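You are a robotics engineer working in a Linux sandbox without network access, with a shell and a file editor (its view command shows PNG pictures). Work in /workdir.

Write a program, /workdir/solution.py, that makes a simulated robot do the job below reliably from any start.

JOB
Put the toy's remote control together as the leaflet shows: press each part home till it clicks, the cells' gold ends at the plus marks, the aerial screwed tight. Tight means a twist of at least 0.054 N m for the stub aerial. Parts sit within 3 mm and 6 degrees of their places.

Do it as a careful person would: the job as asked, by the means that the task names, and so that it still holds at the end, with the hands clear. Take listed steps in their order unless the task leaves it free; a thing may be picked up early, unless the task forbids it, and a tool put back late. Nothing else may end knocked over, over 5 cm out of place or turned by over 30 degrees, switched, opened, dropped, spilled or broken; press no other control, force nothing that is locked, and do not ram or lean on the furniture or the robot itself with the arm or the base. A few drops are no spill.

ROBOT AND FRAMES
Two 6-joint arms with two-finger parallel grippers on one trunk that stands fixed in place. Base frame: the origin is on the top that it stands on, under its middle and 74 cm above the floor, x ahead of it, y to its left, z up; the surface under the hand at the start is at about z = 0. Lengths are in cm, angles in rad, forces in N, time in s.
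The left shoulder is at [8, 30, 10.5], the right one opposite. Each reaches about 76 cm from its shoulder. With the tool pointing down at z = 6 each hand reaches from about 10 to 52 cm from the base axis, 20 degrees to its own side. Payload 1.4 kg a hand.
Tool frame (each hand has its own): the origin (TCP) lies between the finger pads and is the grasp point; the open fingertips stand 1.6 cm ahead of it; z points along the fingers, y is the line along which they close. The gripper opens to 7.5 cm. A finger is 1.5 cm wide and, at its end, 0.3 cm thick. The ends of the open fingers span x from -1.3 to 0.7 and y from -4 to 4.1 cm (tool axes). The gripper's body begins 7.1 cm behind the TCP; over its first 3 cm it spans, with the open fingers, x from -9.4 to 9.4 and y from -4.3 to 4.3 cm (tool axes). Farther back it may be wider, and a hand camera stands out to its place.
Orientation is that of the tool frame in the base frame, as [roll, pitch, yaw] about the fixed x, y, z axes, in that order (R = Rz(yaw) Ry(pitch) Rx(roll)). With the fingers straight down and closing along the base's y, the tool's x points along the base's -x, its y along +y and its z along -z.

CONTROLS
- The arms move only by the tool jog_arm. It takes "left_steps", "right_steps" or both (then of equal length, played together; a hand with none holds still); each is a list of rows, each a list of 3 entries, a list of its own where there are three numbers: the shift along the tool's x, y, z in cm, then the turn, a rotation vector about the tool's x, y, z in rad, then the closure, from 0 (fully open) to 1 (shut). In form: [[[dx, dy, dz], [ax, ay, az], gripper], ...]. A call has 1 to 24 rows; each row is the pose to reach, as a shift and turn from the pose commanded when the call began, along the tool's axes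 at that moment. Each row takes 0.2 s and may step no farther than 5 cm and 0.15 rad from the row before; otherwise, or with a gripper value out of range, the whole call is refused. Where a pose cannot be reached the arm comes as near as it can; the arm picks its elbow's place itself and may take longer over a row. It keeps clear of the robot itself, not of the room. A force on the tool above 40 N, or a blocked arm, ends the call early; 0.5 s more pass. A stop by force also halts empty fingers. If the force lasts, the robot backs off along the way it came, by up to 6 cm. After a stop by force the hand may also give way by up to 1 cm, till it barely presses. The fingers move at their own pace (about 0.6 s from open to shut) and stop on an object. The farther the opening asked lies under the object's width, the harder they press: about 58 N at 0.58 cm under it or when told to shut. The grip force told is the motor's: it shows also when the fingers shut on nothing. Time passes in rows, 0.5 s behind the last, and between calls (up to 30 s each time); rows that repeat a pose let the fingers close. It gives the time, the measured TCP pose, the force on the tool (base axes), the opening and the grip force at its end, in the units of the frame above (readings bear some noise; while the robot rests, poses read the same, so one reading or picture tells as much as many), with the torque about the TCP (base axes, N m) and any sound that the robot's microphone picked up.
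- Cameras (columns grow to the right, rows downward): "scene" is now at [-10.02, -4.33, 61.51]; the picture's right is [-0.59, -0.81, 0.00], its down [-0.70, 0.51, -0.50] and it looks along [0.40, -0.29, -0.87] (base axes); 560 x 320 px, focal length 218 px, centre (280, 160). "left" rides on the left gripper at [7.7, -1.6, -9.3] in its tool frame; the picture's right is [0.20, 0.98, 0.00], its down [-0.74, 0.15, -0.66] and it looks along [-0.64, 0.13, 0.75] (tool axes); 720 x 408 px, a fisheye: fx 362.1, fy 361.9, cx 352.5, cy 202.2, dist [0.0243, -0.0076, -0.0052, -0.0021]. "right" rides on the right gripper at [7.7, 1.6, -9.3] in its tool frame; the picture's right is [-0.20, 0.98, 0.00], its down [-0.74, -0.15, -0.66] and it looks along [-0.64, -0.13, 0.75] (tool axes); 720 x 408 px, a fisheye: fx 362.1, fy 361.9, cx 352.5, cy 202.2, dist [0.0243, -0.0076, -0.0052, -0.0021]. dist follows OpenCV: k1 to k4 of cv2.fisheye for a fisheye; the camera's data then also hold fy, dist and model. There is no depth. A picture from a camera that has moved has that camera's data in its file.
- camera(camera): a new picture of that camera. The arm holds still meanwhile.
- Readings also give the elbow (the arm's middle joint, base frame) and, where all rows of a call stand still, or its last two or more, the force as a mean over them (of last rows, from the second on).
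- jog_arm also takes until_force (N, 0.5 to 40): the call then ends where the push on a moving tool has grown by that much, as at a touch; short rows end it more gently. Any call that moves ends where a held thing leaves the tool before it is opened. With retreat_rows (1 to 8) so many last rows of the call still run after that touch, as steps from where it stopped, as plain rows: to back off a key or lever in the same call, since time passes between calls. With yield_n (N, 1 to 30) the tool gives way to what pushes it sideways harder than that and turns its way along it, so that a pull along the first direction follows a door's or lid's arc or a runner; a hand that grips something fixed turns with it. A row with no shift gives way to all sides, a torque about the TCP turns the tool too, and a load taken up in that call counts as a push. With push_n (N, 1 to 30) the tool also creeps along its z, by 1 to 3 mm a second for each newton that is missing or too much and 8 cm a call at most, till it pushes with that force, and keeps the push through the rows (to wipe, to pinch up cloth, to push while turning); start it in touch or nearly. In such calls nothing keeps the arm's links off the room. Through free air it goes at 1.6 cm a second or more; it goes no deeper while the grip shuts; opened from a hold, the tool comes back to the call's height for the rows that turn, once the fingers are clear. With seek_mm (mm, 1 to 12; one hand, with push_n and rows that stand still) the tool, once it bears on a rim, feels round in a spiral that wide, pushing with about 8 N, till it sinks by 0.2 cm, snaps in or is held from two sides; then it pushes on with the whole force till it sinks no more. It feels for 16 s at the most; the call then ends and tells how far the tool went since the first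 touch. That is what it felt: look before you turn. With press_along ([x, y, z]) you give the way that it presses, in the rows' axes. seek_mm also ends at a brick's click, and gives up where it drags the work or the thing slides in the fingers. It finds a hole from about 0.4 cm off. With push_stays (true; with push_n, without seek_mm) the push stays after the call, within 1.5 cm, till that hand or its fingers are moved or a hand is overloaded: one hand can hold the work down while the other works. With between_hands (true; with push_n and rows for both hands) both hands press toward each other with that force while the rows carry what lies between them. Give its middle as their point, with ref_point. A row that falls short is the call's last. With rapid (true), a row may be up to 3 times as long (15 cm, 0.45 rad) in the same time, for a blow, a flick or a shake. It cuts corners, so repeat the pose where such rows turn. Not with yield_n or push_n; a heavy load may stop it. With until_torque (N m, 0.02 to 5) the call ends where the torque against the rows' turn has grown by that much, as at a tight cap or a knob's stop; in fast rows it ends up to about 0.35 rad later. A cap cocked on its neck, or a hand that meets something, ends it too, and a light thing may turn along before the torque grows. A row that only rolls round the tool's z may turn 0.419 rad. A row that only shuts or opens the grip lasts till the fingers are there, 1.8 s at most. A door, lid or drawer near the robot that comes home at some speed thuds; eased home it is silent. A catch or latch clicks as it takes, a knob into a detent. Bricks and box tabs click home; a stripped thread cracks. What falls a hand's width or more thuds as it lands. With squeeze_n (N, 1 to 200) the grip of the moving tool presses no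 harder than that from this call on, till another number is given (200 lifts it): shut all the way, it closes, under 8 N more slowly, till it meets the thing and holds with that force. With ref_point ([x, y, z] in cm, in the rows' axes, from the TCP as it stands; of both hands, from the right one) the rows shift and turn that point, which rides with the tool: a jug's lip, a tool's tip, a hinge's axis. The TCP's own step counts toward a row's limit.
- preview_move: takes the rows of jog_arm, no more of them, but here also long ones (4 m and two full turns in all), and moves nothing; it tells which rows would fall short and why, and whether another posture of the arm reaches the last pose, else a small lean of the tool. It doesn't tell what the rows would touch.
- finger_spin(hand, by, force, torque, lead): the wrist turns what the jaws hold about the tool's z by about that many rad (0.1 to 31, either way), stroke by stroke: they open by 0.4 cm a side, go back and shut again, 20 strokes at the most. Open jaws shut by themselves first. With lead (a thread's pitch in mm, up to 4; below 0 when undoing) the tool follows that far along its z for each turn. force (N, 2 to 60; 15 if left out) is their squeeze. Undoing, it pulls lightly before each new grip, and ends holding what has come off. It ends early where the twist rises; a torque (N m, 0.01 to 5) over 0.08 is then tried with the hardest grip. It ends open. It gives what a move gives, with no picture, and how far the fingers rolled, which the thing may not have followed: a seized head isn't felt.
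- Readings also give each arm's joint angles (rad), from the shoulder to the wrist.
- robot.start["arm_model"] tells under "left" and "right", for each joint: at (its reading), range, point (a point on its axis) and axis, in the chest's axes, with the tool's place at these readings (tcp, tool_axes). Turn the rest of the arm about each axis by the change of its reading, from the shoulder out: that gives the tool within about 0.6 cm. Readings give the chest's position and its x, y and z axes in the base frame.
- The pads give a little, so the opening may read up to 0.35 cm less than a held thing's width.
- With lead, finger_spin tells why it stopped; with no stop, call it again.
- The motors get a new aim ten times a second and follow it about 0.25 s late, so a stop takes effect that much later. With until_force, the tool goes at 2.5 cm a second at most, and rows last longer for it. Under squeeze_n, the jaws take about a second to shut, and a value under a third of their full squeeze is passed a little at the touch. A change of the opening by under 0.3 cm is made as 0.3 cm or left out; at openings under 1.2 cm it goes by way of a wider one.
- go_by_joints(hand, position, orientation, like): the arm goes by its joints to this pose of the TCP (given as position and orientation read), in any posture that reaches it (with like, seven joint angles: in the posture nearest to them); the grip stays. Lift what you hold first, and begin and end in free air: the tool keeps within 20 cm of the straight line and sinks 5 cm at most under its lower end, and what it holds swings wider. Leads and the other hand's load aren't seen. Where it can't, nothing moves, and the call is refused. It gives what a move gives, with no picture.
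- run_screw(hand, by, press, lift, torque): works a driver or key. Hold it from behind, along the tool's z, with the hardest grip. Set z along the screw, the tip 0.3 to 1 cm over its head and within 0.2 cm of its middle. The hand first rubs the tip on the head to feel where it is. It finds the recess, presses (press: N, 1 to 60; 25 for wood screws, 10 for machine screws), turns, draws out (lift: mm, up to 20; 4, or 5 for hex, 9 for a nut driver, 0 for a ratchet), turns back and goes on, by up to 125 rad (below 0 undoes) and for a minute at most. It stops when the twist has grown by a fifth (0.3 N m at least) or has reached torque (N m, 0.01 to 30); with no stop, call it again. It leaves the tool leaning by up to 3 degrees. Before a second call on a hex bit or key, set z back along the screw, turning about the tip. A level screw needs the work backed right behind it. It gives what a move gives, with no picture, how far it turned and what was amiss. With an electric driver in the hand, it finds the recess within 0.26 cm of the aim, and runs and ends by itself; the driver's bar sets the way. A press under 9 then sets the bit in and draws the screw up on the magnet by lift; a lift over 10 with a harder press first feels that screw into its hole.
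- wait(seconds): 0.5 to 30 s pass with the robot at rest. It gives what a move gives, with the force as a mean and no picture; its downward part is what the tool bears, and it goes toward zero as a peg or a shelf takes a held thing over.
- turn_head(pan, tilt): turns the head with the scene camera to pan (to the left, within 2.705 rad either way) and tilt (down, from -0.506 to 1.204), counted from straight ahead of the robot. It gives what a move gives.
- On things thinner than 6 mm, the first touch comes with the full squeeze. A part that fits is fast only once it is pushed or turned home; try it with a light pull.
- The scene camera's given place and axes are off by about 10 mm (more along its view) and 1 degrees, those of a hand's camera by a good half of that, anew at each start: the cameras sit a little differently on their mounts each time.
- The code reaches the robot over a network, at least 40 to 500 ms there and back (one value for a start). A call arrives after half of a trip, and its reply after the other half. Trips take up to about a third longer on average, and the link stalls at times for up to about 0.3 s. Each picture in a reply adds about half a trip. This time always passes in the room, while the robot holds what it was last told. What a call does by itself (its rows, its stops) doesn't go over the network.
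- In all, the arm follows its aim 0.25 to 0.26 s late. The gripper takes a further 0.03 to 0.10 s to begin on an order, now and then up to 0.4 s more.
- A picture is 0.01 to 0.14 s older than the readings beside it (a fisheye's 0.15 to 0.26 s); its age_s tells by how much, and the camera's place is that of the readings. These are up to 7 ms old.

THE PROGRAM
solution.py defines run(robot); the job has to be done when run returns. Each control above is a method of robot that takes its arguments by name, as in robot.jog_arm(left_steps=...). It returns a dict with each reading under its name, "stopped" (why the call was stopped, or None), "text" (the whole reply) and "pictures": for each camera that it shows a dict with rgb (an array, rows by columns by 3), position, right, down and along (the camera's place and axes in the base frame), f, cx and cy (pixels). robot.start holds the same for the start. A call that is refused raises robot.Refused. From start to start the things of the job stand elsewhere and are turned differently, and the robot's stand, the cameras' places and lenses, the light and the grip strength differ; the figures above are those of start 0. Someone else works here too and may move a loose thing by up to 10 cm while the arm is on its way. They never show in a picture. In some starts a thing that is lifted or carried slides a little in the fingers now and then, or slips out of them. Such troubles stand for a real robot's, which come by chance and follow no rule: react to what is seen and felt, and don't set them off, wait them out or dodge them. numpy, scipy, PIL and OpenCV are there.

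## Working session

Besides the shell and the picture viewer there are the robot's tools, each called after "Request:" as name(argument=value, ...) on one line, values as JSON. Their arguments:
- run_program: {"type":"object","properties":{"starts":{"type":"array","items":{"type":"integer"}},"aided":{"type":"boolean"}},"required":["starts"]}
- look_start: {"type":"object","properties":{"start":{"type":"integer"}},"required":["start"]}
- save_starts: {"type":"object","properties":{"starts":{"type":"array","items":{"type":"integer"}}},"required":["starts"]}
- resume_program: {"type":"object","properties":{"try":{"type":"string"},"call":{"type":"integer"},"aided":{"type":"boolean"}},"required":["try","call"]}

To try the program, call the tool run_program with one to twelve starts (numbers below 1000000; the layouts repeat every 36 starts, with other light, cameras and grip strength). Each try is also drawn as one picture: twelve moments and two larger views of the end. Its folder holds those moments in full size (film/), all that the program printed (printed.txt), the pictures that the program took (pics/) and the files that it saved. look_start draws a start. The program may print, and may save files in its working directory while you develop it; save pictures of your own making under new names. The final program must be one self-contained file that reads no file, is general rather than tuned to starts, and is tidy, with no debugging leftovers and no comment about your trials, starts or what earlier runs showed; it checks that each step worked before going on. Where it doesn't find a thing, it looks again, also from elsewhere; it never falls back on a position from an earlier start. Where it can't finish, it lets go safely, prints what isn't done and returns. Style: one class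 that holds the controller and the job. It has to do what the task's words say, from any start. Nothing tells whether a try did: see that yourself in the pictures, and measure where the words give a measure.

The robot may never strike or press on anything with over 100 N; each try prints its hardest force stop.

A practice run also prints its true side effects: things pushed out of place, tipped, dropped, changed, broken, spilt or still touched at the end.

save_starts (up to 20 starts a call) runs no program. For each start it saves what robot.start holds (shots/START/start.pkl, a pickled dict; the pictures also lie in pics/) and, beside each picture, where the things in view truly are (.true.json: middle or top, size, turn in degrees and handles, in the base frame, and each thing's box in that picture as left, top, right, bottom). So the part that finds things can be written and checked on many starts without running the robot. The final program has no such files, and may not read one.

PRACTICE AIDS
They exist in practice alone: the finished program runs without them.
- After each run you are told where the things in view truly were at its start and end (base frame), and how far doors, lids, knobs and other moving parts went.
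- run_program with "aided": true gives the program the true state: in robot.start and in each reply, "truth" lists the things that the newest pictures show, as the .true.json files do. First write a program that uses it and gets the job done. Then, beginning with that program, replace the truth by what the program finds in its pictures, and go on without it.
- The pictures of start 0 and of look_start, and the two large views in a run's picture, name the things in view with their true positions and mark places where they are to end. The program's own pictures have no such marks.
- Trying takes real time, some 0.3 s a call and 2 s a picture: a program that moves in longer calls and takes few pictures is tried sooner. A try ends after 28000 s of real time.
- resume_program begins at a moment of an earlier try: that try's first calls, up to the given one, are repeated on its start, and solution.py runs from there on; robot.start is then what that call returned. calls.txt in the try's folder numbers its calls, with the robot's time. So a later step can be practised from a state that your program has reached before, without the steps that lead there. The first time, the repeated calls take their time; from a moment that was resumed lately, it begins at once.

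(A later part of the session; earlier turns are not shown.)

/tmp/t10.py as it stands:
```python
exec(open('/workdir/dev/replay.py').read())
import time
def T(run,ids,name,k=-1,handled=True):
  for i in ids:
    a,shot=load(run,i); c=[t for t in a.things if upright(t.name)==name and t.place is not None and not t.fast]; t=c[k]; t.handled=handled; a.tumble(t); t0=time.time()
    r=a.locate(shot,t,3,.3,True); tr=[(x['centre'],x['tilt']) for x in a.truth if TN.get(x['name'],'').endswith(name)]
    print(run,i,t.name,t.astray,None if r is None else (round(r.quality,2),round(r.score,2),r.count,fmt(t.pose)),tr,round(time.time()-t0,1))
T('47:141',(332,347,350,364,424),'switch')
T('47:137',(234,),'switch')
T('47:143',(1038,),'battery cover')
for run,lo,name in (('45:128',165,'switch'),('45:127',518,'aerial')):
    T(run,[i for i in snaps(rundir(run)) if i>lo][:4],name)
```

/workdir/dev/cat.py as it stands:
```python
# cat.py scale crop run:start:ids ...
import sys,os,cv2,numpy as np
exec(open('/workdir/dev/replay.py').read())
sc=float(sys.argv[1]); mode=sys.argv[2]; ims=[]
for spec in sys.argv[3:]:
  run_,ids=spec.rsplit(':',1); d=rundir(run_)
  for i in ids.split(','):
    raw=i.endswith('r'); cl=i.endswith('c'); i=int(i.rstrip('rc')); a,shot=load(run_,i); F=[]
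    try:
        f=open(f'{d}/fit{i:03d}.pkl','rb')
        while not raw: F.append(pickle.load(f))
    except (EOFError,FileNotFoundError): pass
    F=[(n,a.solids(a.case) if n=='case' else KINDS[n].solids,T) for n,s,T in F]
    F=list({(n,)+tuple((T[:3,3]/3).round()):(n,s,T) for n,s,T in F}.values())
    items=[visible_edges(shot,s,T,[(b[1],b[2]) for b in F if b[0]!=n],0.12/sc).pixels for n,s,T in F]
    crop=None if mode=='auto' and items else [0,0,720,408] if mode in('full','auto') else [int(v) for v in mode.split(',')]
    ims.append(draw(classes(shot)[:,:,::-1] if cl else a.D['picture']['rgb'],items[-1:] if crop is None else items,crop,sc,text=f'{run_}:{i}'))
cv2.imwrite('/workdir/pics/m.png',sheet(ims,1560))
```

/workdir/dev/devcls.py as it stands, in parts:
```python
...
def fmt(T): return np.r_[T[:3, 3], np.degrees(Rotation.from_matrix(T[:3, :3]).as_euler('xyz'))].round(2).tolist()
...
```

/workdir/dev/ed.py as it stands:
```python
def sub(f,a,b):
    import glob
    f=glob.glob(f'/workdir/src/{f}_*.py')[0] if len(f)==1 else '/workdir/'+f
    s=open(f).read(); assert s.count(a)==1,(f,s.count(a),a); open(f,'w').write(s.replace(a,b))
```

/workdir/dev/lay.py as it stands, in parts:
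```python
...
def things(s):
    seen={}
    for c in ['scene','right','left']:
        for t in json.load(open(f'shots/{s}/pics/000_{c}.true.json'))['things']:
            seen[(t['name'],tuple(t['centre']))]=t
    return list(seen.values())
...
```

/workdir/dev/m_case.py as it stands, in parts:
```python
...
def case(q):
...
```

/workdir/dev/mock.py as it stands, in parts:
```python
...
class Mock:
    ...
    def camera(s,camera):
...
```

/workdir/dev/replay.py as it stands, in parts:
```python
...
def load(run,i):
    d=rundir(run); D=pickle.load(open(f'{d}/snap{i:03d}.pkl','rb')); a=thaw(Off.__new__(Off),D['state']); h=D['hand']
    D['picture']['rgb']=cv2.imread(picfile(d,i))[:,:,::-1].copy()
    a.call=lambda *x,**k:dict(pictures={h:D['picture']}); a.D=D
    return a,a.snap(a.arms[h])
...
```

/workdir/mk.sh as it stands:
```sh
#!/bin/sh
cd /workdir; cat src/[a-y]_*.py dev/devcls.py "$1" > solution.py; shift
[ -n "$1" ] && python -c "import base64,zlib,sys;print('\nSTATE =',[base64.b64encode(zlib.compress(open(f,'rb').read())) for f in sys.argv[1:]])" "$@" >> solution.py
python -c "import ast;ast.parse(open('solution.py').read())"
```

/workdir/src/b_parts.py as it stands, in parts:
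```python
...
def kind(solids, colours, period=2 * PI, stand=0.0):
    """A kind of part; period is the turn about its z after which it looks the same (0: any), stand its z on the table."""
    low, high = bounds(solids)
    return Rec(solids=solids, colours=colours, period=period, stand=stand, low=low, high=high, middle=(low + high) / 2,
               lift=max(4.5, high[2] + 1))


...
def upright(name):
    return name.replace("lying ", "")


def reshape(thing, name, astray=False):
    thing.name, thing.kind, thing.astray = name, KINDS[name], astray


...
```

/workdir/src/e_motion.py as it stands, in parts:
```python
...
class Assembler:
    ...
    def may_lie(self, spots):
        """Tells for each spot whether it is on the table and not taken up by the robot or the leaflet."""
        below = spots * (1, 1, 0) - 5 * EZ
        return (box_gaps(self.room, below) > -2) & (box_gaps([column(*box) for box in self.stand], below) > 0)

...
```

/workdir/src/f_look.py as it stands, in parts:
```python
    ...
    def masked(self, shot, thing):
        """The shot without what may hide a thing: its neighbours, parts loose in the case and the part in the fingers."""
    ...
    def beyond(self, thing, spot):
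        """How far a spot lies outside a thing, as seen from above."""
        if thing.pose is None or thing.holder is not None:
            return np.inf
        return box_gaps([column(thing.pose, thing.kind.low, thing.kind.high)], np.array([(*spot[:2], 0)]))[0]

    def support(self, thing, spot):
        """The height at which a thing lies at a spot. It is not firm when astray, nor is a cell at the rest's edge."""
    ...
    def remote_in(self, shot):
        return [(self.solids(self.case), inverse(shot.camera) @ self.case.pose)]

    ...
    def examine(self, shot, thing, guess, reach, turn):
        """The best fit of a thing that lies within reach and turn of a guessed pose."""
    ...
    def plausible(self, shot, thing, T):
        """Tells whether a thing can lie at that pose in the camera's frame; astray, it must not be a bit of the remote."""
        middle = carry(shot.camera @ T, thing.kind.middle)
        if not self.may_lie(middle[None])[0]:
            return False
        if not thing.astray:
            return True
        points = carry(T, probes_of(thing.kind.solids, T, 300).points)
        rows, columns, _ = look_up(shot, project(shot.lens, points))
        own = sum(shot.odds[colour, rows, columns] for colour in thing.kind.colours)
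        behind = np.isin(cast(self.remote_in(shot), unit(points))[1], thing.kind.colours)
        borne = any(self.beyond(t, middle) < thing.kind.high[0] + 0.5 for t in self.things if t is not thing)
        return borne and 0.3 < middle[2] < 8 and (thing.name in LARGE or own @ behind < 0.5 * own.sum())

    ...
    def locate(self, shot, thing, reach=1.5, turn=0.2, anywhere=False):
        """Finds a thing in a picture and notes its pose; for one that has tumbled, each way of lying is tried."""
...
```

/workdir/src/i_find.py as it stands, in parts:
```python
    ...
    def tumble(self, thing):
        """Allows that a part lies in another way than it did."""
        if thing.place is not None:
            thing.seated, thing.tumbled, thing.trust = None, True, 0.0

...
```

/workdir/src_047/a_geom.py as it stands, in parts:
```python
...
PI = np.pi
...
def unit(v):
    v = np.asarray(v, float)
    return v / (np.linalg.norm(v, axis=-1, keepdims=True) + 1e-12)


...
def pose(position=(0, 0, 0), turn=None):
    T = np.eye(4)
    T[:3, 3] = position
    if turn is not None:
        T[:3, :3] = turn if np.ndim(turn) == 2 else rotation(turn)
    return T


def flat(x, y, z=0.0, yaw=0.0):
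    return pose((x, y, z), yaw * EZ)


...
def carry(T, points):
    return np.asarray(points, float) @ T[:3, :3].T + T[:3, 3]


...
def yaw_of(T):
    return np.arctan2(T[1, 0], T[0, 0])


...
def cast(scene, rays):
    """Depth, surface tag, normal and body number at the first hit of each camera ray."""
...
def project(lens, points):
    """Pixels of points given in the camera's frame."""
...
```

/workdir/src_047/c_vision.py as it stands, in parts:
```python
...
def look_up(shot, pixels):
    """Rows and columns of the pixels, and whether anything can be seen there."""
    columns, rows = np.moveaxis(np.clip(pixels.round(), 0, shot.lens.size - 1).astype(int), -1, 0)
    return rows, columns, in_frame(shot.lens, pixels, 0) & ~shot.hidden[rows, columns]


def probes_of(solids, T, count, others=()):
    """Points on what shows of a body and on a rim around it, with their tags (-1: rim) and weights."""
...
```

```bash
cd /workdir; cat src/g_plan.py; cat dev/devcls.py; cat dev/none.py; cat dev/smoke.sh
```

```text
    # ------------------------------------------------------------ planning

    def awkwardness(self, arm, tools, opening, skip, lift=4.5, back=False):
        """What it costs to come to each tool pose, from above or along the fingers; infinite where that can't be done.

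        Poses like those in which the present step has gone wrong cost more. The fingers may brush what lies beside a
        part that is astray.
        """
        stack = np.stack([withdrawn(tools, distance, back) for distance in (0, lift / 3, lift)])
        joints = backward(arm, stack)
        slack = leeway(arm, joints).min(0)
        costs = np.where(slack > 0.03, 4 * np.maximum(0.2 - slack, 0), np.inf)
        able = np.isfinite(costs)
        if able.any():
            room, near, fenced = [gaps.reshape(3, -1).min(0) for gaps in self.clearance(
                arm, joints[:, able].reshape(-1, 6), opening, skip, load=False, partner=False)]
            least = -0.6 if any(t.astray for t in skip) else 0.08
            crowding = 0.5 * np.maximum(3.2 - room, 0) ** 2 + 2.5 * np.maximum(2 - fenced, 0)
            crowding += 2 * np.maximum(0.6 - near, 0) + 12 * np.maximum(-near, 0)
            costs[able] += np.where((room > 0.7) & (near > least) & (fenced > -1), crowding, np.inf)
        for hand, tool in self.shunned:
            costs += (hand == arm.hand) * np.exp(-(((tools - tool) / (0.6, 0.6, 0.6, 10)) ** 2).sum((1, 2)))
        return costs

    def pick_options(self, thing):
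        """For each arm and hold: the cost of taking a thing where it lies, the opening and the tool's pose on it."""
        holds = GRASPS[thing.name]
        wide, narrow = np.minimum(holds[0].width + np.array([holds[0].spare, 0.75]), 7.5)
        support = self.support(thing, thing.pose[:2, 3])
        skip = [thing, self.rest] if support.raised else [thing]
        styles = [(wide, 0, 0, 0), (narrow, 0, 0, 0.4), (narrow, 0.7, 0, 3), (narrow, -0.7, 0, 3)]
        if thing.astray:
            styles += [(narrow, slant, lift, 0.5 + 3 * lift) for slant in (0, 0.3, -0.3) for lift in (0, 0.2)]
        costs, openings, approaches = [], [], []
        for opening, slant, lift, extra in styles:
            sink = 0.15 * (thing.name == "cell" and not support.firm)
            tools = shifted(np.array([slanted(hold, slant, opening) for hold in holds]), (lift - sink) * EZ)
            costs.append([self.awkwardness(arm, thing.pose @ tools, opening, skip, thing.kind.lift, not support.raised)
                          + extra for arm in self.arms.values()])
            openings.append(opening)
            approaches.append(tools)
        best = np.argmin(costs, 0)
        return Rec(costs=np.min(costs, 0) + [hold.cost for hold in holds], openings=np.array(openings)[best],
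                   approaches=np.array(approaches)[best, np.arange(len(holds))])

    def place_costs(self, thing, goals, skip=(), suits=None):
        """For each goal, arm and hold: the cost of setting a thing there; suits rates the tool poses for an arm."""
        holds = GRASPS[thing.name]
        tools = (np.asarray(goals)[:, None] @ np.array([hold.tool for hold in holds])).reshape(-1, 4, 4)
        costs = []
        for arm in self.arms.values():
            extra = suits(arm, tools) if suits else np.zeros(len(tools))
            able = np.isfinite(extra)
            extra[able] += self.awkwardness(arm, tools[able], holds[0].width + 0.6, [thing, *skip])
            costs.append(extra.reshape(len(goals), -1))
        return np.stack(costs, 1)

    def plan(self, thing, picks, places):
        """The cheapest way to take a thing straight to one of the goals that the costs of places are for."""
        totals = picks.costs + places
        goal, arm, hold = np.unravel_index(totals.argmin(), totals.shape)
        return Rec(arm=self.arms[HANDS[arm]], hold=GRASPS[thing.name][hold], goal=goal, cost=totals.min(),
                   pick=(arm, hold), opening=picks.openings[arm, hold], approach=picks.approaches[arm, hold])

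    def allowed(self, thing, plan):
        """Close to the robot itself, asks it whether the arm may come to the planned hold."""
        arm, back = plan.arm, not self.support(thing, thing.pose[:2, 3]).raised
        joints = backward(arm, np.array([withdrawn(thing.pose @ plan.approach, distance, back)
                                         for distance in (thing.kind.lift, 2.2, -0.2)]))
        if self.clearance(arm, joints, plan.opening)[2].min() > 4:
            return True
        self.set_opening(arm, plan.opening)
        self.make_room(arm, np.linspace(self.joints(arm), joints[0], 4))
        path = self.way(arm, joints[0])
        if path is None:
            return False
        poses = forward(arm, np.vstack([path[np.linspace(0, len(path) - 1, 16).astype(int)], joints[1:]]) - arm.bias)
        reply = self.call("preview_move", **self.steps(arm, [offset(poses[0], row) for row in poses[1:]]))
        return "every row is in reach" in reply["text"]

    def free_spots(self, thing, near=(24, 0), margin=2.5):
        """Spots on the bare table, the best first, each as the poses in which the thing has room there."""
        grid = lattice(np.eye(3), (14, 44, 0), (7, 22, 0)) + (26, 0, 0)
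        poses = np.array([[flat(x, y, thing.kind.stand, yaw) for yaw in ROUND] for x, y, _ in grid])
        body = lattice(np.eye(3), (thing.kind.high - thing.kind.low) / 2, (4, 1, 0)) + thing.kind.middle
        points = carry_all(poses, body) * (1, 1, 0)
        gaps = box_gaps([column(*box) for box in self.boxes([thing]) + self.room + self.stand], points).min(-1)
        costs = np.linalg.norm(grid[:, :2] - near, axis=1) + 2 * np.maximum(margin + 3 - gaps.max(1), 0)
        return [poses[k][gaps[k] > margin] for k in np.argsort(costs) if gaps[k].max() > margin]

    def relay(self, thing, picks, onward):
        """The best plan for setting a thing down where a hand can take it on; onward are the costs from there."""
        plans, tried = [], []
        for poses in self.free_spots(thing):
            if len(tried) == 14 or plans and plans[0].cost < 0.4 * len(tried) + 2 + picks.costs.min():
                break
            if all(np.linalg.norm(poses[0][:2, 3] - spot) > 5 for spot in tried):
                tried.append(poses[0][:2, 3])
                there = self.place_costs(thing, poses)
                further = (there + onward + [hold.cost for hold in GRASPS[thing.name]]).min((1, 2))
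                plan = self.plan(thing, picks, there + np.minimum(further, 20)[:, None, None])
                plan.spot = poses[plan.goal]
                plans = sorted(plans + [plan], key=lambda p: p.cost)
        if not plans or not np.isfinite(plans[0].cost):
            raise RuntimeError(f"no hand can take the {thing.name}")
        return plans[0]

    def choose(self, thing, places, patience):
        """The plan for the next pick: straight to a goal, or else to a spot on the table."""
        picks = self.pick_options(thing)
        for _ in range(25):
            plan = self.plan(thing, picks, places)
            plan.spot = None
            if plan.cost >= places.min() + patience or not self.support(thing, thing.pose[:2, 3]).firm:
                plan = self.relay(thing, picks, places.min(0))
            self.trace("plan", (thing.name, plan.arm.hand, plan.cost, places.min(), None if plan.spot is None else plan.spot[:2, 3]))
            if self.allowed(thing, plan):
                return plan
            picks.costs[plan.pick] = np.inf
        raise RuntimeError(f"no hand may take the {thing.name}")

    def fetch(self, thing, goals, skip=(), suits=None, extra=0.0):
        """Takes a thing so that it can be brought to one of the goals, by way of the table if need be."""
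        name, places = thing.name, self.place_costs(thing, goals, skip, suits) + np.reshape(extra, (-1, 1, 1))
        if not np.isfinite(places.min()):
            raise RuntimeError(f"no hand reaches the place for the {name}")
        for patience in (2.5, 5, 50, 50):
            plan = self.choose(thing, places, patience)
            self.pick(thing, plan)
            if plan.spot is None:
                return plan
            self.set_down(plan.arm, plan.spot)
            self.find(thing)
            if thing.name != name:
                break
        raise RuntimeError(f"the {name} can't be taken to its place")


import pickle, time, traceback, os
np.set_printoptions(suppress=True, linewidth=200, precision=2)
TN = {'remote control case': 'case', 'parts rest': 'rest', 'circuit board': 'board', 'lever switch': 'lying switch', 'horn button': 'button', 'radio module': 'module',
      'face cover': 'face cover', 'lever knob': 'knob', 'stub aerial': 'aerial', 'battery cell': 'cell', 'battery cover': 'battery cover'}
LOG = open('log.txt', 'w')
def log(*a):
    print(*a, file=LOG); LOG.flush()
def fmt(T): return np.r_[T[:3, 3], np.degrees(Rotation.from_matrix(T[:3, :3]).as_euler('xyz'))].round(2).tolist()
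def tw(o): return f'{o[:3].round(2).tolist()} {np.degrees(o[3:]).round(1).tolist()}'
def freeze(d):
    idx = lambda x, L: None if x is None else [t is x for t in L].index(True)
    ts = [Rec(**dict(vars(t), kind=None, place=idx(t.place, PLACES))) for t in d.things]
    arms = {h: Rec(**dict(vars(a), held=idx(a.held, d.things))) for h, a in d.arms.items()}
    st = {k: v for k, v in vars(d).items() if k not in ('robot', 'things', 'case', 'rest', 'arms', 'picture', 'reading', 'shots', 'dropped')}
    st.update(things=ts, arms=arms, busy=d.busy.hand, reading={k: v for k, v in d.reading.items() if k not in ('pictures', 'arm_model')})
    return st
def thaw(d, st):
    vars(d).update(st)
    for t in d.things: t.kind = KINDS[t.name]; t.place = None if t.place is None else PLACES[t.place]
    for a in d.arms.values(): a.held = None if a.held is None else d.things[a.held]
    d.case, d.rest = d.things[:2]; d.busy = d.arms[vars(d).get('busy', 'right')]; vars(d).setdefault('shunned', []); vars(d).setdefault('thread', None)
    for t in d.things:
        for k, v in dict(handled=t.place is not None, stuck=False, tumbled=False, astray=False, pushes=0).items(): vars(t).setdefault(k, v)
    for a in d.arms.values(): vars(a).setdefault('span', d.opening(a) if a.held else 0); vars(a).setdefault('trail', [])
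    for a in d.arms.values():
        if 'shift' not in vars(a):
            a.shift = np.zeros(3); e = np.diag(np.r_[OFFSETS, .15, .15, .2]); e[6:, :6] = -jacobian(a, a.home, a.tool[:3, 3])[:3] * OFFSETS; a.prior = e @ e.T; a.spread = np.diag(np.r_[np.zeros(6), [.01] * 3]) + np.pad(a.spread, (0, 3)); d.old = True
    if 'fences' not in vars(d):
        d.fences = [(flat(*arm.points[0, :2]), (-3.3, -10, 0), (3.3, 10, 6.4)) for arm in d.arms.values()] + [(T, np.add(low, 0.8), np.subtract(high, 0.8)) for T, low, high in d.stand[:2]]
    return d
class Enough(Exception): pass
class Dev(Assembler):
    limit = 1900; calls = 0; dropped = None; truth = []; pressing = False; pressed = -9; step = 0; skipping = 0; stop_after = 99
    def call(self, control, **a):
        if self.calls > self.limit: raise Enough()
        try: r = super().call(control, **a)
        finally: self.calls += 1
        if control == 'camera':
            self.picture = r['pictures'][a['camera']]; self.truth = r.get('truth', [])
            if self.dropped is not None:
                c = [t for t in self.truth if TN.get(t['name'], '#').endswith(upright(self.dropped.name)) and np.linalg.norm(self.dropped.pose[:2, 3] - t['centre'][:2]) < 12]
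                if c: log('   LANDED', [(t['centre'], t['foot_top_z'], t['yaw'], t['tilt']) for t in c]); self.dropped = None
        else:
            extra = [l for l in r['text'].split('\n') if not l.startswith(('t:', 'stops so far', 'left_', 'right_', 'chest', 'head', 'left joints', 'right joints'))]
            if extra or r['stopped']: log('   !!', f'c{self.calls}', r['stopped'], extra)
        return r
    def grip(self, arm, force):
        super().grip(arm, force); r = self.reading; self.gripped = r['t']; log('   grip', f'c{self.calls}', self.opening(arm), r[arm.hand + '_gripper_force'], r[arm.hand + '_ft_force']); return r
    def snap(self, arm):
        shot = super().snap(arm); shot.n = self.calls
        pickle.dump(dict(picture=dict(self.picture, rgb=None), hand=arm.hand,  state=freeze(self)), open(f'snap{self.calls:03d}.pkl', 'wb'))
        return shot
    def terr(self, thing):
        c = [t for t in self.truth if TN.get(t['name'], '#').endswith(upright(thing.name))]
        if not c: return ''
        mid = carry(thing.pose, (thing.kind.high + thing.kind.low) / 2)
        t = min(c, key=lambda t: np.linalg.norm(mid[:2] - t['centre'][:2])); e = mid[:2] - t['centre'][:2]
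        return f'e{np.linalg.norm(e):.1f}' + (' WRONG' if np.linalg.norm(e) > 3 and thing.name not in LARGE or np.linalg.norm(e) > 5 else '')
    def locate(self, shot, thing, *a, **k):
        t0 = time.process_time(); r = super().locate(shot, thing, *a, **k)
        if r is not None or thing.pose is not None:
            log(f' loc {shot.n} {shot.arm.hand[0]} {thing.name}', None if r is None else f'q{r.quality:.2f} s{r.score:.2f} n{r.count} {fmt(thing.pose)} {self.terr(thing)}', f'{time.process_time() - t0:.1f}s')
        if r is not None: pickle.dump((thing.name, [t.name for t in self.things if t.fast] if thing is self.case else None, r.pose), open(f'fit{shot.n:03d}.pkl', 'ab'))
        return r
    def measure_held(self, shot, *a, **k):
        r = super().measure_held(shot, *a, **k); p = shot.arm.held
        log(f' held {shot.n} {p.name} {a} q{r.quality:.2f} s{r.score:.2f} n{r.count} d', tw(np.kron(np.eye(2), p.in_tool[:3, :3]) @ offset(p.in_tool, shot.arm.mount @ r.pose)), 'open', self.opening(shot.arm))
        pickle.dump((p.name, None, r.pose), open(f'fit{shot.n:03d}.pkl', 'ab'))
        return r
    def sticks(self, arm):
        r = super().sticks(arm); log('   sticks', r, self.truth_rel(arm.held.name)); return r
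    def sits(self, part, seat):
        r = super().sits(part, seat); log('   sits', r, self.truth_rel(part.name)); return r
    def truth_rel(self, name):
        c = [t for t in self.truth if t['name'] == 'remote control case']
        if not c: return None
        C = inverse(flat(*c[0]['centre'][:2], 0, np.radians(c[0]['yaw'])))
        out = [(carry(C, t['centre']).round(2).tolist(), t['foot_top_z'], round(float(wrap(t['yaw'] - c[0]['yaw'], 360))), t['tilt']) for t in self.truth if TN.get(t['name'], '').endswith(upright(name))]
        return [o for o in out if np.linalg.norm(o[0][:2]) < 8]
    def get(self, name, k=0): return [t for t in self.things if t.name == name][k]
    def trace(self, what, value):
        log('  ', what, f'c{self.calls}', tw(value) if isinstance(value, np.ndarray) and value.shape == (6,) else str(value).replace('np.float64', '').replace('array', ''))
        if what == 'TROUBLE' and 'slipped' in str(value):
            arm = [a for a in self.arms.values() if a.held][0]; self.dropped = arm.held; log('   SLIP', arm.held.name, fmt(self.tool(arm) @ arm.held.in_tool), 'since grip', round(self.reading['t'] - self.gripped, 1))
        if what == 'TROUBLE' and len(self.shunned) >= 7: raise Enough()
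        if what == 'TROUBLE':
            log('      at', ' < '.join(f'{f.name}:{f.lineno}' for f in traceback.extract_tb(value.__traceback__)[::-1] if f.name not in ('attempt',)))
    def tune(self, arm):
        super().tune(arm); log('   bias', f'c{self.calls}', np.degrees(arm.bias).round(1), arm.shift.round(1), np.degrees(np.sqrt(np.diag(arm.spread)[:6])).round(2))
    def state(self, arm, tag):
        r = self.reading; h = arm.hand
        rel = inverse(self.case.pose) @ self.tool(arm) @ arm.held.in_tool if arm.held else inverse(self.case.pose) @ self.tool(arm) @ pose((0, 0, TIP))
        log('  ', tag, f'c{self.calls}', *np.round(fmt(rel), 2), 'F', *r[h + '_ft_force'], 'o', r[h + '_opening'])
    def compare(self, arm, seat, *a):
        m = super().compare(arm, seat, *a)
        if self.pressed == self.calls - 1: self.state(arm, 'TAP'); log('      truth', self.truth_rel(arm.held.name))
        return m
    def regrip(self, arm):
        super().regrip(arm); log('   regrip', self.truth_rel('aerial'), fmt(self.case.pose))
    def checkpoint(self):
        pickle.dump(freeze(self), open(f'state{self.calls}.pkl', 'wb'))
    def touch(self, arm, *a, **k):
        r = super().touch(arm, *a, **k); self.pressed = self.calls; self.state(arm, f'touch'); return r
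    def press(self, arm, *a, **k):
        self.pressing = True
        try: return super().press(arm, *a, **k)
        finally: self.pressing = False; self.pressed = self.calls
    def jog(self, arm, *a, **k):
        r = super().jog(arm, *a, **k)
        if self.pressing: self.state(arm, 'press')
        return r
    def attempt(self, step, *a):
        if self.skipping: self.skipping -= 1; return
        if self.step > self.stop_after: return
        self.checkpoint(); c, t0 = self.calls, time.process_time(); name = a[0].name if a and hasattr(a[0], 'name') else step.__name__
        log('STEP', self.step, name, 'CHECKPOINT', self.calls)
        super().attempt(step, *a); self.step += 1
        log('DONE', name, f'calls {self.calls - c} cpu {time.process_time() - t0:.0f} t {self.reading["t"]:.0f}', self.truth_rel(name) if a and hasattr(a[0], 'name') else '')
STATE = None
def make(robot):
    if STATE is None: return Dev(robot)
    import base64, zlib
    key = lambda s: sum(np.abs(np.subtract(s['reading'][h + '_position'], robot.start[h + '_position'])).sum() for h in HANDS) if 'left_position' in robot.start else abs(s['reading']['t'] - robot.start.get('t', 0))
    d = thaw(Dev.__new__(Dev), min([pickle.loads(zlib.decompress(base64.b64decode(s))) for s in STATE], key=key)); d.robot = robot; d.skipping = d.step
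    return d
def run(robot, stop_after=99):
    d = make(robot); d.stop_after = stop_after
    try: d.work()
    except Enough: log('ENOUGH'); print('ENOUGH')
    except Exception: log(traceback.format_exc()); print('CRASH')
    log('END', d.calls)

#!/bin/bash
cd /workdir; export OMP_NUM_THREADS=1
for s in "$@"; do timeout 560 python dev/mock.py $s > /tmp/m$s.txt 2>&1 & done; wait
for s in "$@"; do tail -4 /tmp/m$s.txt | cut -c1-200; grep -h "TROUBLE\|  at \|Error" /tmp/mock/$s/log.txt | cut -c1-150 | head -12; done
```

```bash
cd /workdir; export OMP_NUM_THREADS=1; python - <<'E'
exec(open('dev/ed.py').read())
sub('f','''        if not thing.astray:
            return True
''','''        if not thing.astray:
            return not (thing.tumbled and thing.handled and self.beyond(self.case, middle) < -0.3)
''')
E
./mk.sh dev/none.py; (dev/smoke.sh 3 > /tmp/smoke.txt 2>&1 &) ; timeout 500 python /tmp/t10.py 2>&1 | cut -c1-260
```

```text
47:141 332 lying switch False None [([9.5, -44.6, 1.0], 90), ([15.6, -4.1, 2.7], 0)] 2.0
47:141 347 lying switch True (np.float64(0.82), np.float64(0.68), np.int64(31), [12.05, -1.68, 0.49, 7.27, 5.73, 0.06]) [([9.5, -44.6, 1.0], 90), ([15.6, -4.1, 2.7], 0)] 1.7
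47:141 350 lying switch True None [([9.5, -44.6, 1.0], 90), ([15.6, -4.1, 2.7], 0)] 4.3
47:141 364 lying switch True None [([9.5, -44.6, 1.0], 90), ([15.6, -4.1, 2.7], 0)] 4.1
47:141 424 lying switch False None [([9.5, -44.6, 1.0], 90), ([15.6, -4.1, 2.7], 0)] 4.3
47:137 234 lying switch False None [([41.4, -6.2, 1.0], 90), ([24.5, 7.0, 2.7], 0)] 2.5
47:143 1038 battery cover True (np.float64(0.79), np.float64(0.8), np.int64(176), [21.89, 11.39, 1.3, 1.75, -0.61, -32.76]) [([22.6, 10.6, 2.2], 3)] 1.5
45:128 169 switch True (np.float64(0.86), np.float64(0.77), np.int64(172), [29.24, -1.71, 2.43, 0.48, -0.89, 74.02]) [([29.5, -1.7, 3.6], 0), ([29.6, -29.9, 1.0], 90)] 2.3
45:128 171 switch True (np.float64(0.91), np.float64(0.82), np.int64(229), [29.34, -1.94, 2.49, 0.58, -0.14, 73.45]) [([29.5, -1.7, 3.6], 0), ([29.6, -29.9, 1.0], 90)] 1.7
45:128 174 switch False None [([29.5, -1.7, 3.6], 0), ([29.6, -29.9, 1.0], 90)] 2.7
45:128 177 switch False None [([29.5, -1.7, 3.6], 0), ([29.6, -29.9, 1.0], 90)] 2.6
45:127 522 lying aerial False (np.float64(0.95), np.float64(0.6), np.int64(153), [33.64, 12.59, 0.0, -0.82, -0.1, -41.68]) [([33.8, 12.6, 0.6], 94)] 2.7
45:127 524 lying aerial False (np.float64(0.83), np.float64(0.65), np.int64(161), [33.78, 12.7, 0.11, -0.48, -0.05, -41.46]) [([33.8, 12.6, 0.6], 94)] 2.8
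45:127 526 lying aerial False (np.float64(0.94), np.float64(0.59), np.int64(132), [33.78, 12.62, -0.11, -0.5, 0.29, -41.05]) [([33.8, 12.6, 0.6], 94)] 1.8
45:127 529 lying aerial False (np.float64(0.89), np.float64(0.48), np.int64(137), [33.5, 12.69, 0.02, -0.16, -0.0, -41.0]) [([33.8, 12.6, 0.6], 94)] 2.4
```

```bash
cd /workdir; export OMP_NUM_THREADS=1; python dev/cat.py 0.8 full 45:128:169r,174r,177r 47:141:347r; cat > /tmp/t11.py <<'E'
exec(open('/workdir/dev/replay.py').read())
for i in (174,177):
    a,shot=load('45:128',i); t=[t for t in a.things if upright(t.name)=='switch' and t.place is not None and not t.fast][-1]; t.handled=True; a.tumble(t)
    print(fmt(t.pose), t.name)
    a.locate(shot,a.case)
    reshape(t,'switch',True)
    view=a.masked(shot,t)
    height = max(a.support(t, t.pose[:2, 3]).height, t.astray * t.pose[2, 3])
    guess = flat(*t.pose[:2, 3], height, yaw_of(t.pose))
    for scope in ((1.0,.2),(3,PI)):
        r=a.examine(view,t,guess,*scope); print(round(r.quality,2),round(r.score,2),r.count,fmt(shot.camera@r.pose),a.plausible(shot,t,r.pose))
E
python /tmp/t11.py
```

```text
[28.36, -2.03, 2.25, -0.04, -0.43, 72.78] switch
0.89 0.73 247 [29.73, -1.81, 2.67, -0.22, -1.23, 72.92] False
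0.86 0.74 244 [29.72, -1.81, 2.65, 0.07, -0.79, 73.21] False
[28.45, -1.89, 2.27, 1.18, 0.45, 74.07] switch
0.91 0.76 281 [29.71, -1.84, 2.55, 0.22, -0.15, 73.32] False
0.91 0.76 283 [29.71, -1.84, 2.55, 0.24, -0.18, 73.31] False
```

View /workdir/pics/m.png

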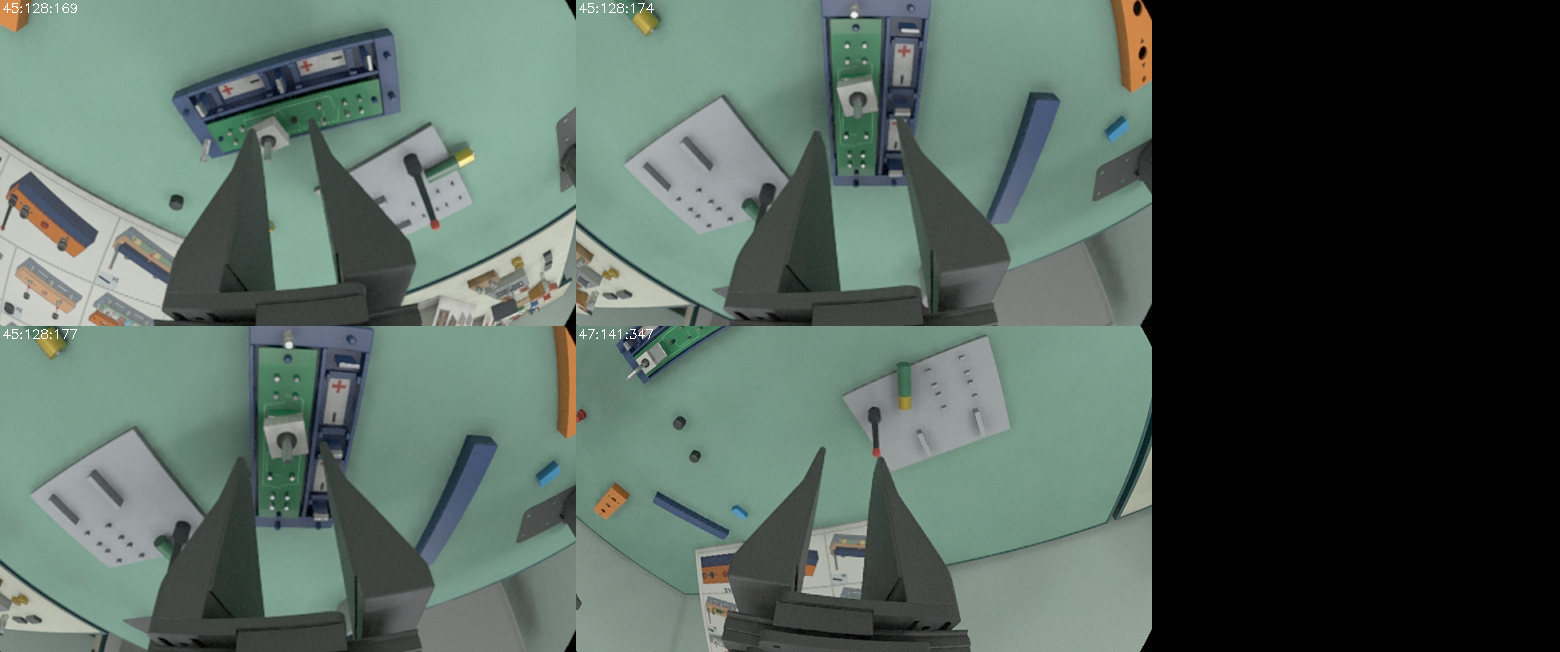

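```bash
cd /workdir; export OMP_NUM_THREADS=1; cat >> /tmp/t11.py <<'E'
    T=r.pose; thing=t
    points = carry(T, probes_of(thing.kind.solids, T, 300).points)
    rows, columns, _ = look_up(shot, project(shot.lens, points))
    own = sum(shot.odds[colour, rows, columns] for colour in thing.kind.colours)
    cb=cast(a.remote_in(shot), unit(points))[1]
    behind = np.isin(cb, thing.kind.colours)
    middle=carry(shot.camera@T,thing.kind.middle)
    print(thing.kind.colours, own@behind/own.sum(), np.unique(cb,return_counts=True), middle, a.may_lie(middle[None]), [(x.name,round(a.beyond(x,middle),1)) for x in a.things[:5]], [x.name for x in a.things if x.fast], fmt(a.case.pose))
E
python /tmp/t11.py; sed -n 1,221p src/b_parts.py
```

```text
[28.36, -2.03, 2.25, -0.04, -0.43, 72.78] switch
0.89 0.73 247 [29.73, -1.81, 2.67, -0.22, -1.23, 72.92] False
0.86 0.74 244 [29.72, -1.81, 2.65, 0.07, -0.79, 73.21] False
[2] 0.5028571 (array([1, 2, 3, 7]), array([ 20, 146,  12, 267])) [29.71 -1.82  3.98] [ True] [('case', np.float64(-2.1)), ('rest', np.float64(8.8)), ('face cover', np.float64(20.1)), ('battery cover', np.float64(13.6)), ('board', np.float64(-1.3))] ['board'] [27.5, -1.7, 0.06, 0.35, 0.04, -29.56]
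[28.45, -1.89, 2.27, 1.18, 0.45, 74.07] switch
0.91 0.76 281 [29.71, -1.84, 2.55, 0.22, -0.15, 73.32] False
0.91 0.76 283 [29.71, -1.84, 2.55, 0.24, -0.18, 73.31] False
[2] 0.5222652 (array([1, 2, 3, 7]), array([ 28, 144,  10, 261])) [29.71 -1.84  3.88] [ True] [('case', np.float64(-2.1)), ('rest', np.float64(8.8)), ('face cover', np.float64(20.1)), ('battery cover', np.float64(13.6)), ('board', np.float64(-1.3))] ['board'] [27.5, -1.73, 0.04, 0.11, 0.16, -29.75]


# ---------------------------------------------------------------- the parts

TABLE, NAVY, PALE, DARK, RED, ORANGE, SKY, GREEN, GOLD, STEEL = range(10)

# Each colour against the table's: brightness, red over green, blue over green (as logs), spread of the hue.
TONES = [(TABLE, 0.05, 0.0, 0.0, 0.05), (TABLE, -0.3, 0.0, 0.0, 0.05), (TABLE, -0.65, -0.03, -0.02, 0.05),
         (NAVY, -0.6, 0.1, 0.54, 0.1), (NAVY, -1.0, -0.02, 0.48, 0.11), (NAVY, -1.55, -0.03, 0.62, 0.15),
         (PALE, 0.4, 0.33, 0.12, 0.07), (PALE, 0.0, 0.29, 0.1, 0.07), (PALE, -0.3, 0.26, 0.08, 0.06),
         (DARK, -0.85, 0.3, 0.13, 0.08), (DARK, -1.3, 0.17, 0.07, 0.1), (DARK, -1.9, 0.3, 0.0, 0.16),
         (RED, -0.55, 1.45, 0.0, 0.2), (RED, -0.9, 1.2, 0.02, 0.18),
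         (ORANGE, -0.2, 0.96, -0.59, 0.15), (ORANGE, -0.8, 0.79, -0.46, 0.15), (ORANGE, -1.3, 0.8, -0.4, 0.15),
         (SKY, -0.13, -0.45, 0.49, 0.14), (SKY, -0.7, -0.6, 0.42, 0.14),
         (GREEN, -0.62, -0.6, -0.33, 0.1), (GREEN, -1.1, -0.62, -0.32, 0.1),
         (GREEN, -0.62, -0.27, -0.17, 0.07), (GREEN, -1.0, -0.33, -0.2, 0.07),
         (GOLD, -0.25, 0.47, -0.9, 0.2), (GOLD, -0.7, 0.25, -0.8, 0.2), (GOLD, 0.2, 0.45, -0.5, 0.12)]

BOARD_ROW, CELL_ROW, STUD = 1.15, -1.905, 6.86
RIM, CELL_RADIUS, REST_TOP = 1.15, 0.69, 0.6
TIP, TIP_X, GIVE = 1.6, 0.16, 0.027


def disc(x, y, radius, z, tag=DARK):
    return rod(x, y, radius, z, z + 0.005, tag)


def case_solids():
    solids = [block(0, 0, 14.9, 6.1, 0, 0.25, NAVY), block(0, -0.74, 14, 0.24, 0, RIM, NAVY),
              rod(0, BOARD_ROW, 0.29, 0.25, 1.17, NAVY), rod(STUD, BOARD_ROW, 0.19, RIM, 3.38, PALE),
              rod(-STUD, BOARD_ROW, 0.2, RIM, 1.62, NAVY)]
    for side in (1, -1):
        solids += [block(side * 6.865, 0, 1.27, 6.2, 0, RIM, NAVY), block(0, side * 2.982, 12.46, 0.236, 0, RIM, NAVY),
                   rod(side * 5.62, BOARD_ROW, 0.4, 0.25, 1.17, NAVY), rod(side * 5.62, BOARD_ROW, 0.18, 1.17, 1.7, NAVY),
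                   rod(side * STUD, CELL_ROW, 0.2, RIM, 1.62, NAVY),
                   block(side * 2.81, CELL_ROW, 3.04, 1.24, 0.25, 0.26, PALE)]
        for x in (1.0, 4.62):
            solids.append(block(side * x, CELL_ROW, 0.42, 2.0, 0.25, 0.63, NAVY))
            solids += [block(side * x, CELL_ROW + y, 0.42, 0.25, 0.25, RIM, NAVY) for y in (0.875, -0.875)]
    for x in (-5.61, 0, 5.61):
        tab = block(x, CELL_ROW, 0.54, 1.0, 0.25, 1.58, NAVY)
        solids += [tab, loft(tab.high, block(x, CELL_ROW, 0.08, 1.0, 0, 1.74, PALE).high, PALE)]
    return solids


def board_solids():
    """The sides of the can and of the pins mirror the board, so only their tops show pale."""
    solids = [block(0, 0, 12.2, 2.9, 0, 0.16, GREEN), block(1.9, 0, 1.62, 1.79, 0.16, 1.07, GREEN),
              block(1.9, 0, 1.62, 1.79, 1.07, 1.08, PALE), rod(0, 0, 0.2, 0.16, 0.63, DARK)]
    for side in (1, -1):
        pins = [(-1.9, side * 0.7)] + [(side * 4.1 + x, y) for x in (0.5, -0.5) for y in (0.5, -0.5)]
        solids += [disc(side * 5.6, 0, 0.19, 0.16)] + [disc(x, y, 0.125, 0.7, PALE) for x, y in pins]
    return solids


def switch_solids(upper_face):
    """Bare metal looks pale or dark as the light falls; only a face that is turned up is always pale."""
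    return [upper_face, block(0, 0, 2, 2, 0, 0.9, STEEL), rod(0, 0, 0.51, 0.9, 1.21, DARK, 0.23),
            rod(0, 0, 0.2, 1.21, 2.66, STEEL)]


def face_solids():
    solids = [block(0, 0, 15, 3.8, 0, 1.44, ORANGE), disc(6.83, 0, 0.27, 1.44)]
    solids += [disc(x, 0, 0.62, 1.44) for x in (-4.1, 0, 4.1)]
    for side in (1, -1):
        arrow = side * np.array([(1.51, 0), (1.02, 0.26), (1.02, -0.26)])
        solids += [prism(arrow + (4.1, 0), 1.44, 1.445, DARK), prism(arrow[:, ::-1] - (4.1, 0), 1.44, 1.445, DARK)]
    return solids


def aerial_solids():
    return [rod(0, 0, 0.666, 0, 1.34, DARK), rod(0, 0, 0.666, 1.34, 1.89, DARK, 0.35), rod(0, 0, 0.317, 1.89, 6.48, DARK, 0.228),
            rod(0, 0, 0.224, 6.48, 6.58, RED, 0.324), rod(0, 0, 0.324, 6.58, 6.95, RED), rod(0, 0, 0.324, 6.95, 7.2, RED, 0.18)]


def cell_solids():
    return moved(pose(turn=PI / 2 * EY), [rod(0, 0, 0.68, -2.5, 0.86, GREEN), rod(0, 0, 0.695, 0.86, 2.5, GOLD)])


def finger_solids(opening):
    """Both fingers in the tool's frame; each ring is z, the far x, the inner y and the outer y."""
    rings = [(1.44, -0.4, -0.02, 0.275), (-1.21, -2.87, 0.08, 0.74), (-6.16, -6.7, 0.39, 2.8)]
    solids = []
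    for side in (1, -1):
        loops = [[(x, side * (opening / 2 + y), z) for x, y in ((0.72, inner), (0.72, outer), (far, outer), (far, inner))]
                 for z, far, inner, outer in rings]
        solids += [loft(a, b, DARK) for a, b in zip(loops, loops[1:])]
    return solids


def kind(solids, colours, period=2 * PI, stand=0.0):
    """A kind of part; period is the turn about its z after which it looks the same (0: any), stand its z on the table."""
    low, high = bounds(solids)
    return Rec(solids=solids, colours=colours, period=period, stand=stand, low=low, high=high, middle=(low + high) / 2,
               lift=max(4.5, high[2] + 1))


KINDS = {
    "case": kind(case_solids(), [NAVY, ORANGE]),
    "rest": kind([block(0, 0, 16, 12.4, REST_TOP - 0.02, REST_TOP, PALE)], [PALE], PI),
    "board": kind(board_solids(), [GREEN]),
    "switch": kind(switch_solids(block(0, 0, 2, 2, 0.9, 0.902, PALE)), [PALE], PI / 2),
    "button": kind([rod(0, 0, 0.815, 0, 0.54, RED), rod(0, 0, 0.58, 0.54, 1.58, RED),
                    rod(0, 0, 0.58, 1.58, 1.8, RED, 0.46)], [RED], 0),
    "module": kind([block(0, 0, 1.3, 2.6, 0, 0.87, SKY)], [SKY], PI),
    "face cover": kind(face_solids(), [ORANGE]),
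    "knob": kind([rod(0, 0, 0.75, 0, 0.97, DARK), rod(0, 0, 0.75, 0.97, 1.17, STEEL, 0.61)], [DARK], 0),
    "aerial": kind(aerial_solids(), [DARK], 0),
    "cell": kind(cell_solids(), [GREEN, GOLD], stand=CELL_RADIUS),
    "battery cover": kind([block(0, 0, 15, 2.35, 0, 1.19, NAVY)], [NAVY], PI),
}
KINDS["case"].high[2] = 1.75
SURE = 1.05
LARGE = ["case", "rest", "face cover", "battery cover"]
SMALL = ["board", "aerial", "module", "button"] + 2 * ["cell", "lying switch", "knob"]


def new_thing(name):
    """A thing with its pose in the base frame, in_tool while a hand holds it and seated once it is put in the case.

    It is fast when it is known to sit home, and stuck when a light pull did not free it. One that has tumbled may lie
    in any way; if it has been handled, even astray, on top of something else. Sightings of one group show it at one
    and the same spot, and trust rates the best of these.
    """
    return Rec(name=name, kind=KINDS[name], pose=None, trust=0.0, group=None, holder=None, in_tool=None, anchor=None,
               place=None, seated=None, fast=False, stuck=False, handled=False, tumbled=False, astray=False, pushes=0)


def upright(name):
    return name.replace("lying ", "")


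def reshape(thing, name, astray=False):
    thing.name, thing.kind, thing.astray = name, KINDS[name], astray


def grasp(x, tip, yaw, pitch=0.0):
    """The tool in a part's frame, with its fingertips at that x and height; at yaw 0 it closes along the part's y."""
    turn = rotation(yaw * EZ) @ rotation(pitch * EY) @ DOWN
    return pose((x, 0, tip + 0.45 * abs(np.sin(pitch))), turn) @ pose((-0.05, 0, -TIP))


def poke(yaw, pitch):
    """The tool with the lowest part of its fingertips at the origin."""
    return pose(turn=rotation(yaw * EZ) @ rotation(pitch * EY) @ DOWN) @ pose((0.5 * np.sign(pitch) - TIP_X, 0, -TIP))


def grasps(width, spots, tip, yaws=(0, PI), pitches=(0, -0.2, 0.2, -0.4, 0.4, -0.6, 0.6), ground=0.0, spare=1.6):
    """Ways to hold a part; spots are x and cost, ground is the height of what lies under the open fingertips."""
    return [Rec(tool=grasp(x, tip, yaw, pitch), width=width, cost=cost + 3 * abs(pitch), ground=ground, spare=spare, feels=True)
            for x, cost in spots for yaw in yaws for pitch in pitches]


def slanted(hold, slant, opening):
    """A hold leant sideways, so that one fingertip stands that much higher than the other."""
    tips = pose(carry(hold.tool, (0.05, 0, TIP)))
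    lift = max(0, hold.ground + 0.05 + 0.6 * abs(slant) - tips[2, 3])
    return shifted(tips @ pose(turn=slant / opening * np.cross(EZ, hold.tool[:3, 1])) @ inverse(tips) @ hold.tool, lift * EZ)


ROUND = np.arange(12) * PI / 6
GRASPS = {
    "case": grasps(6.2, [(0, 0), (2.5, 0.5), (-2.5, 0.5)], 0.3),
    "board": grasps(1.79, [(1.9, 0)], 0.4, ground=0.16, spare=0.75),
    "switch": grasps(2.0, [(0, 0)], 0.28, ROUND[::3]),
    "button": grasps(1.16, [(0, 0)], 0.9, ROUND),
    "module": grasps(2.6, [(0, 0)], 0.28),
    "face cover": grasps(3.8, [(0, 0)], 0.7),
    "knob": grasps(1.5, [(0, 0)], 0.3, ROUND),
    "aerial": grasps(1.36, [(0, 0)], 0.5, ROUND, (0,)),
    "cell": grasps(1.38, [(0, 0)], -0.2, ground=-CELL_RADIUS),
    "battery cover": grasps(2.35, [(-3, 0)], 0.8, (0,)) + grasps(2.35, [(3, 0)], 0.8, (PI,)),
}


def add_lying(name, roll, spot, width, tip, foot, leans, solids=None):
    """Adds the kind and the holds of a part that has rolled over about its x and lies on its side.

    It is held at the height spot of its own, with the fingertips that high over the table. Set down on the edge of its
    foot at one of the leans, it falls upright.
    """
    solids, rolled = solids or KINDS[name].solids, pose(turn=roll * EX)
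    low, high = bounds(moved(rolled, solids))
    lying = shifted(rolled, (0, -(low[1] + high[1]) / 2, -low[2]))
    form = KINDS["lying " + name] = kind(moved(lying, solids), KINDS[name].colours)
    form.tipped = [pose(-foot * EY, lean * EX) @ pose(foot * EY) @ inverse(lying) for lean in leans]
    across = flat(0, carry(lying, spot * EZ)[1], 0, -PI / 2)
    GRASPS["lying " + name] = [Rec(tool=across @ grasp(0, tip, yaw, lean * np.cos(yaw)), width=width, ground=0.0,
                                   cost=abs(lean - 0.6) / 2 + 9 * (lean > 0.6) * (lean - 0.6), spare=1.6, feels=tip < 0.4)
                               for yaw in (0, PI) for lean in (0.7, 0.6, 0.5, 0.4, 0.2, 0, -0.2, -0.4, -0.6)]


add_lying("switch", PI / 2, 0.5, 2.0, 0.4, 1.0, (0.37, 0.55), switch_solids(block(0, 1.001, 2, 0.002, 0, 0.9, PALE)))
add_lying("knob", PI / 2, 0.55, 1.5, 0.25, 0.75, (0.37, 0.55))
add_lying("button", PI / 2 + 0.22, 1.2, 1.16, 0.15, 0.815, (0.37, 0.55))
add_lying("aerial", PI / 2 + 0.06, 4.6, 0.53, 0.05, 0.666, (0.04,))

PUSHES = (8, 12, 17, 22, 27, 31)
GRIP, THREAD, TIGHT = 55, 8 * PI, 0.054


def place(name, x, y, z, rim, entered, spot=None, gap=0.0, pushes=PUSHES, free=False, tilt=0.0):
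    """A part's place in the case.

    Beside its pins it comes to rest rim above it; below entered it is on them. It takes the pushes while it is held.
    Once it is let go, fingertips that are gap apart press it at spot; a part with no such spot does not click. Unless
    it is free, the fingers close across the case, leaning by tilt.
    """
    return Rec(name=name, pose=flat(x, y, z), rim=rim, entered=entered, pushes=pushes, free=free, tilt=tilt, gap=gap,
               spot=None if spot is None else np.add((x, y, z), spot))


PLACES = [place("board", 0, BOARD_ROW, 1.2, 0.57, 0.35, (1.9, 0, 1.08)),
          *[place("switch", x, BOARD_ROW, 1.36, 0.54, 0.33, (0, 0, 0.9), 1.3) for x in (4.1, -4.1)],
          place("button", 0, BOARD_ROW, 1.36, 0.5, 0.25, pushes=(8,)),
          place("module", -1.9, BOARD_ROW, 1.36, 0.54, 0.33, (0, 0, 0.87), 1.3),
          place("face cover", 0, 1.18, 1.2, 2.2, 0.35, (-1.7, 0, 1.44), 1.3),
          *[place("knob", x, BOARD_ROW, 3.26, 0.8, 0.45, (0, 0, 1.17), free=True) for x in (4.1, -4.1)],
          place("aerial", STUD, BOARD_ROW, 3.0, 0.4, 0.2, pushes=(8,), free=True),
          *[place("cell", x, CELL_ROW, 1.36, 1.0, 0.78, (0, 0, 0.6), 0.7, (), tilt=0.15) for x in (2.81, -2.81)],
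          place("battery cover", 0, -1.92, 1.2, 0.7, None, (0, 0, 1.19), pushes=())]
```

```bash
cd /workdir; export OMP_NUM_THREADS=1; python - <<'E'
exec(open('dev/ed.py').read())
sub('f','own @ behind < 0.5 * own.sum()','own @ behind < 0.65 * own.sum()')
E
timeout 500 python /tmp/t10.py 2>&1 | cut -c1-160 | head -11; cat /tmp/smoke.txt
```

```text
47:141 332 lying switch False None [([9.5, -44.6, 1.0], 90), ([15.6, -4.1, 2.7], 0)] 2.0
47:141 347 lying switch True (np.float64(0.82), np.float64(0.68), np.int64(31), [12.05, -1.68, 0.49, 7.27, 5.73, 0.06]) [([9.5, -44.6, 1.0], 90), ([15.6, -4.1, 
47:141 350 lying switch True None [([9.5, -44.6, 1.0], 90), ([15.6, -4.1, 2.7], 0)] 4.3
47:141 364 lying switch True None [([9.5, -44.6, 1.0], 90), ([15.6, -4.1, 2.7], 0)] 4.2
47:141 424 lying switch False None [([9.5, -44.6, 1.0], 90), ([15.6, -4.1, 2.7], 0)] 4.4
47:137 234 lying switch False None [([41.4, -6.2, 1.0], 90), ([24.5, 7.0, 2.7], 0)] 2.6
47:143 1038 battery cover True (np.float64(0.79), np.float64(0.8), np.int64(176), [21.89, 11.39, 1.3, 1.75, -0.61, -32.76]) [([22.6, 10.6, 2.2], 3)] 1.6
45:128 169 switch True (np.float64(0.86), np.float64(0.77), np.int64(172), [29.24, -1.71, 2.43, 0.48, -0.89, 74.02]) [([29.5, -1.7, 3.6], 0), ([29.6, -29.9, 1.0
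45:128 171 switch True (np.float64(0.91), np.float64(0.82), np.int64(229), [29.34, -1.94, 2.49, 0.58, -0.14, 73.45]) [([29.5, -1.7, 3.6], 0), ([29.6, -29.9, 1.0
45:128 174 switch True (np.float64(0.89), np.float64(0.73), np.int64(247), [29.73, -1.81, 2.67, -0.22, -1.23, 72.92]) [([29.5, -1.7, 3.6], 0), ([29.6, -29.9, 1.
45:128 177 switch True (np.float64(0.91), np.float64(0.76), np.int64(283), [29.71, -1.84, 2.55, 0.24, -0.18, 73.31]) [([29.5, -1.7, 3.6], 0), ([29.6, -29.9, 1.0
```

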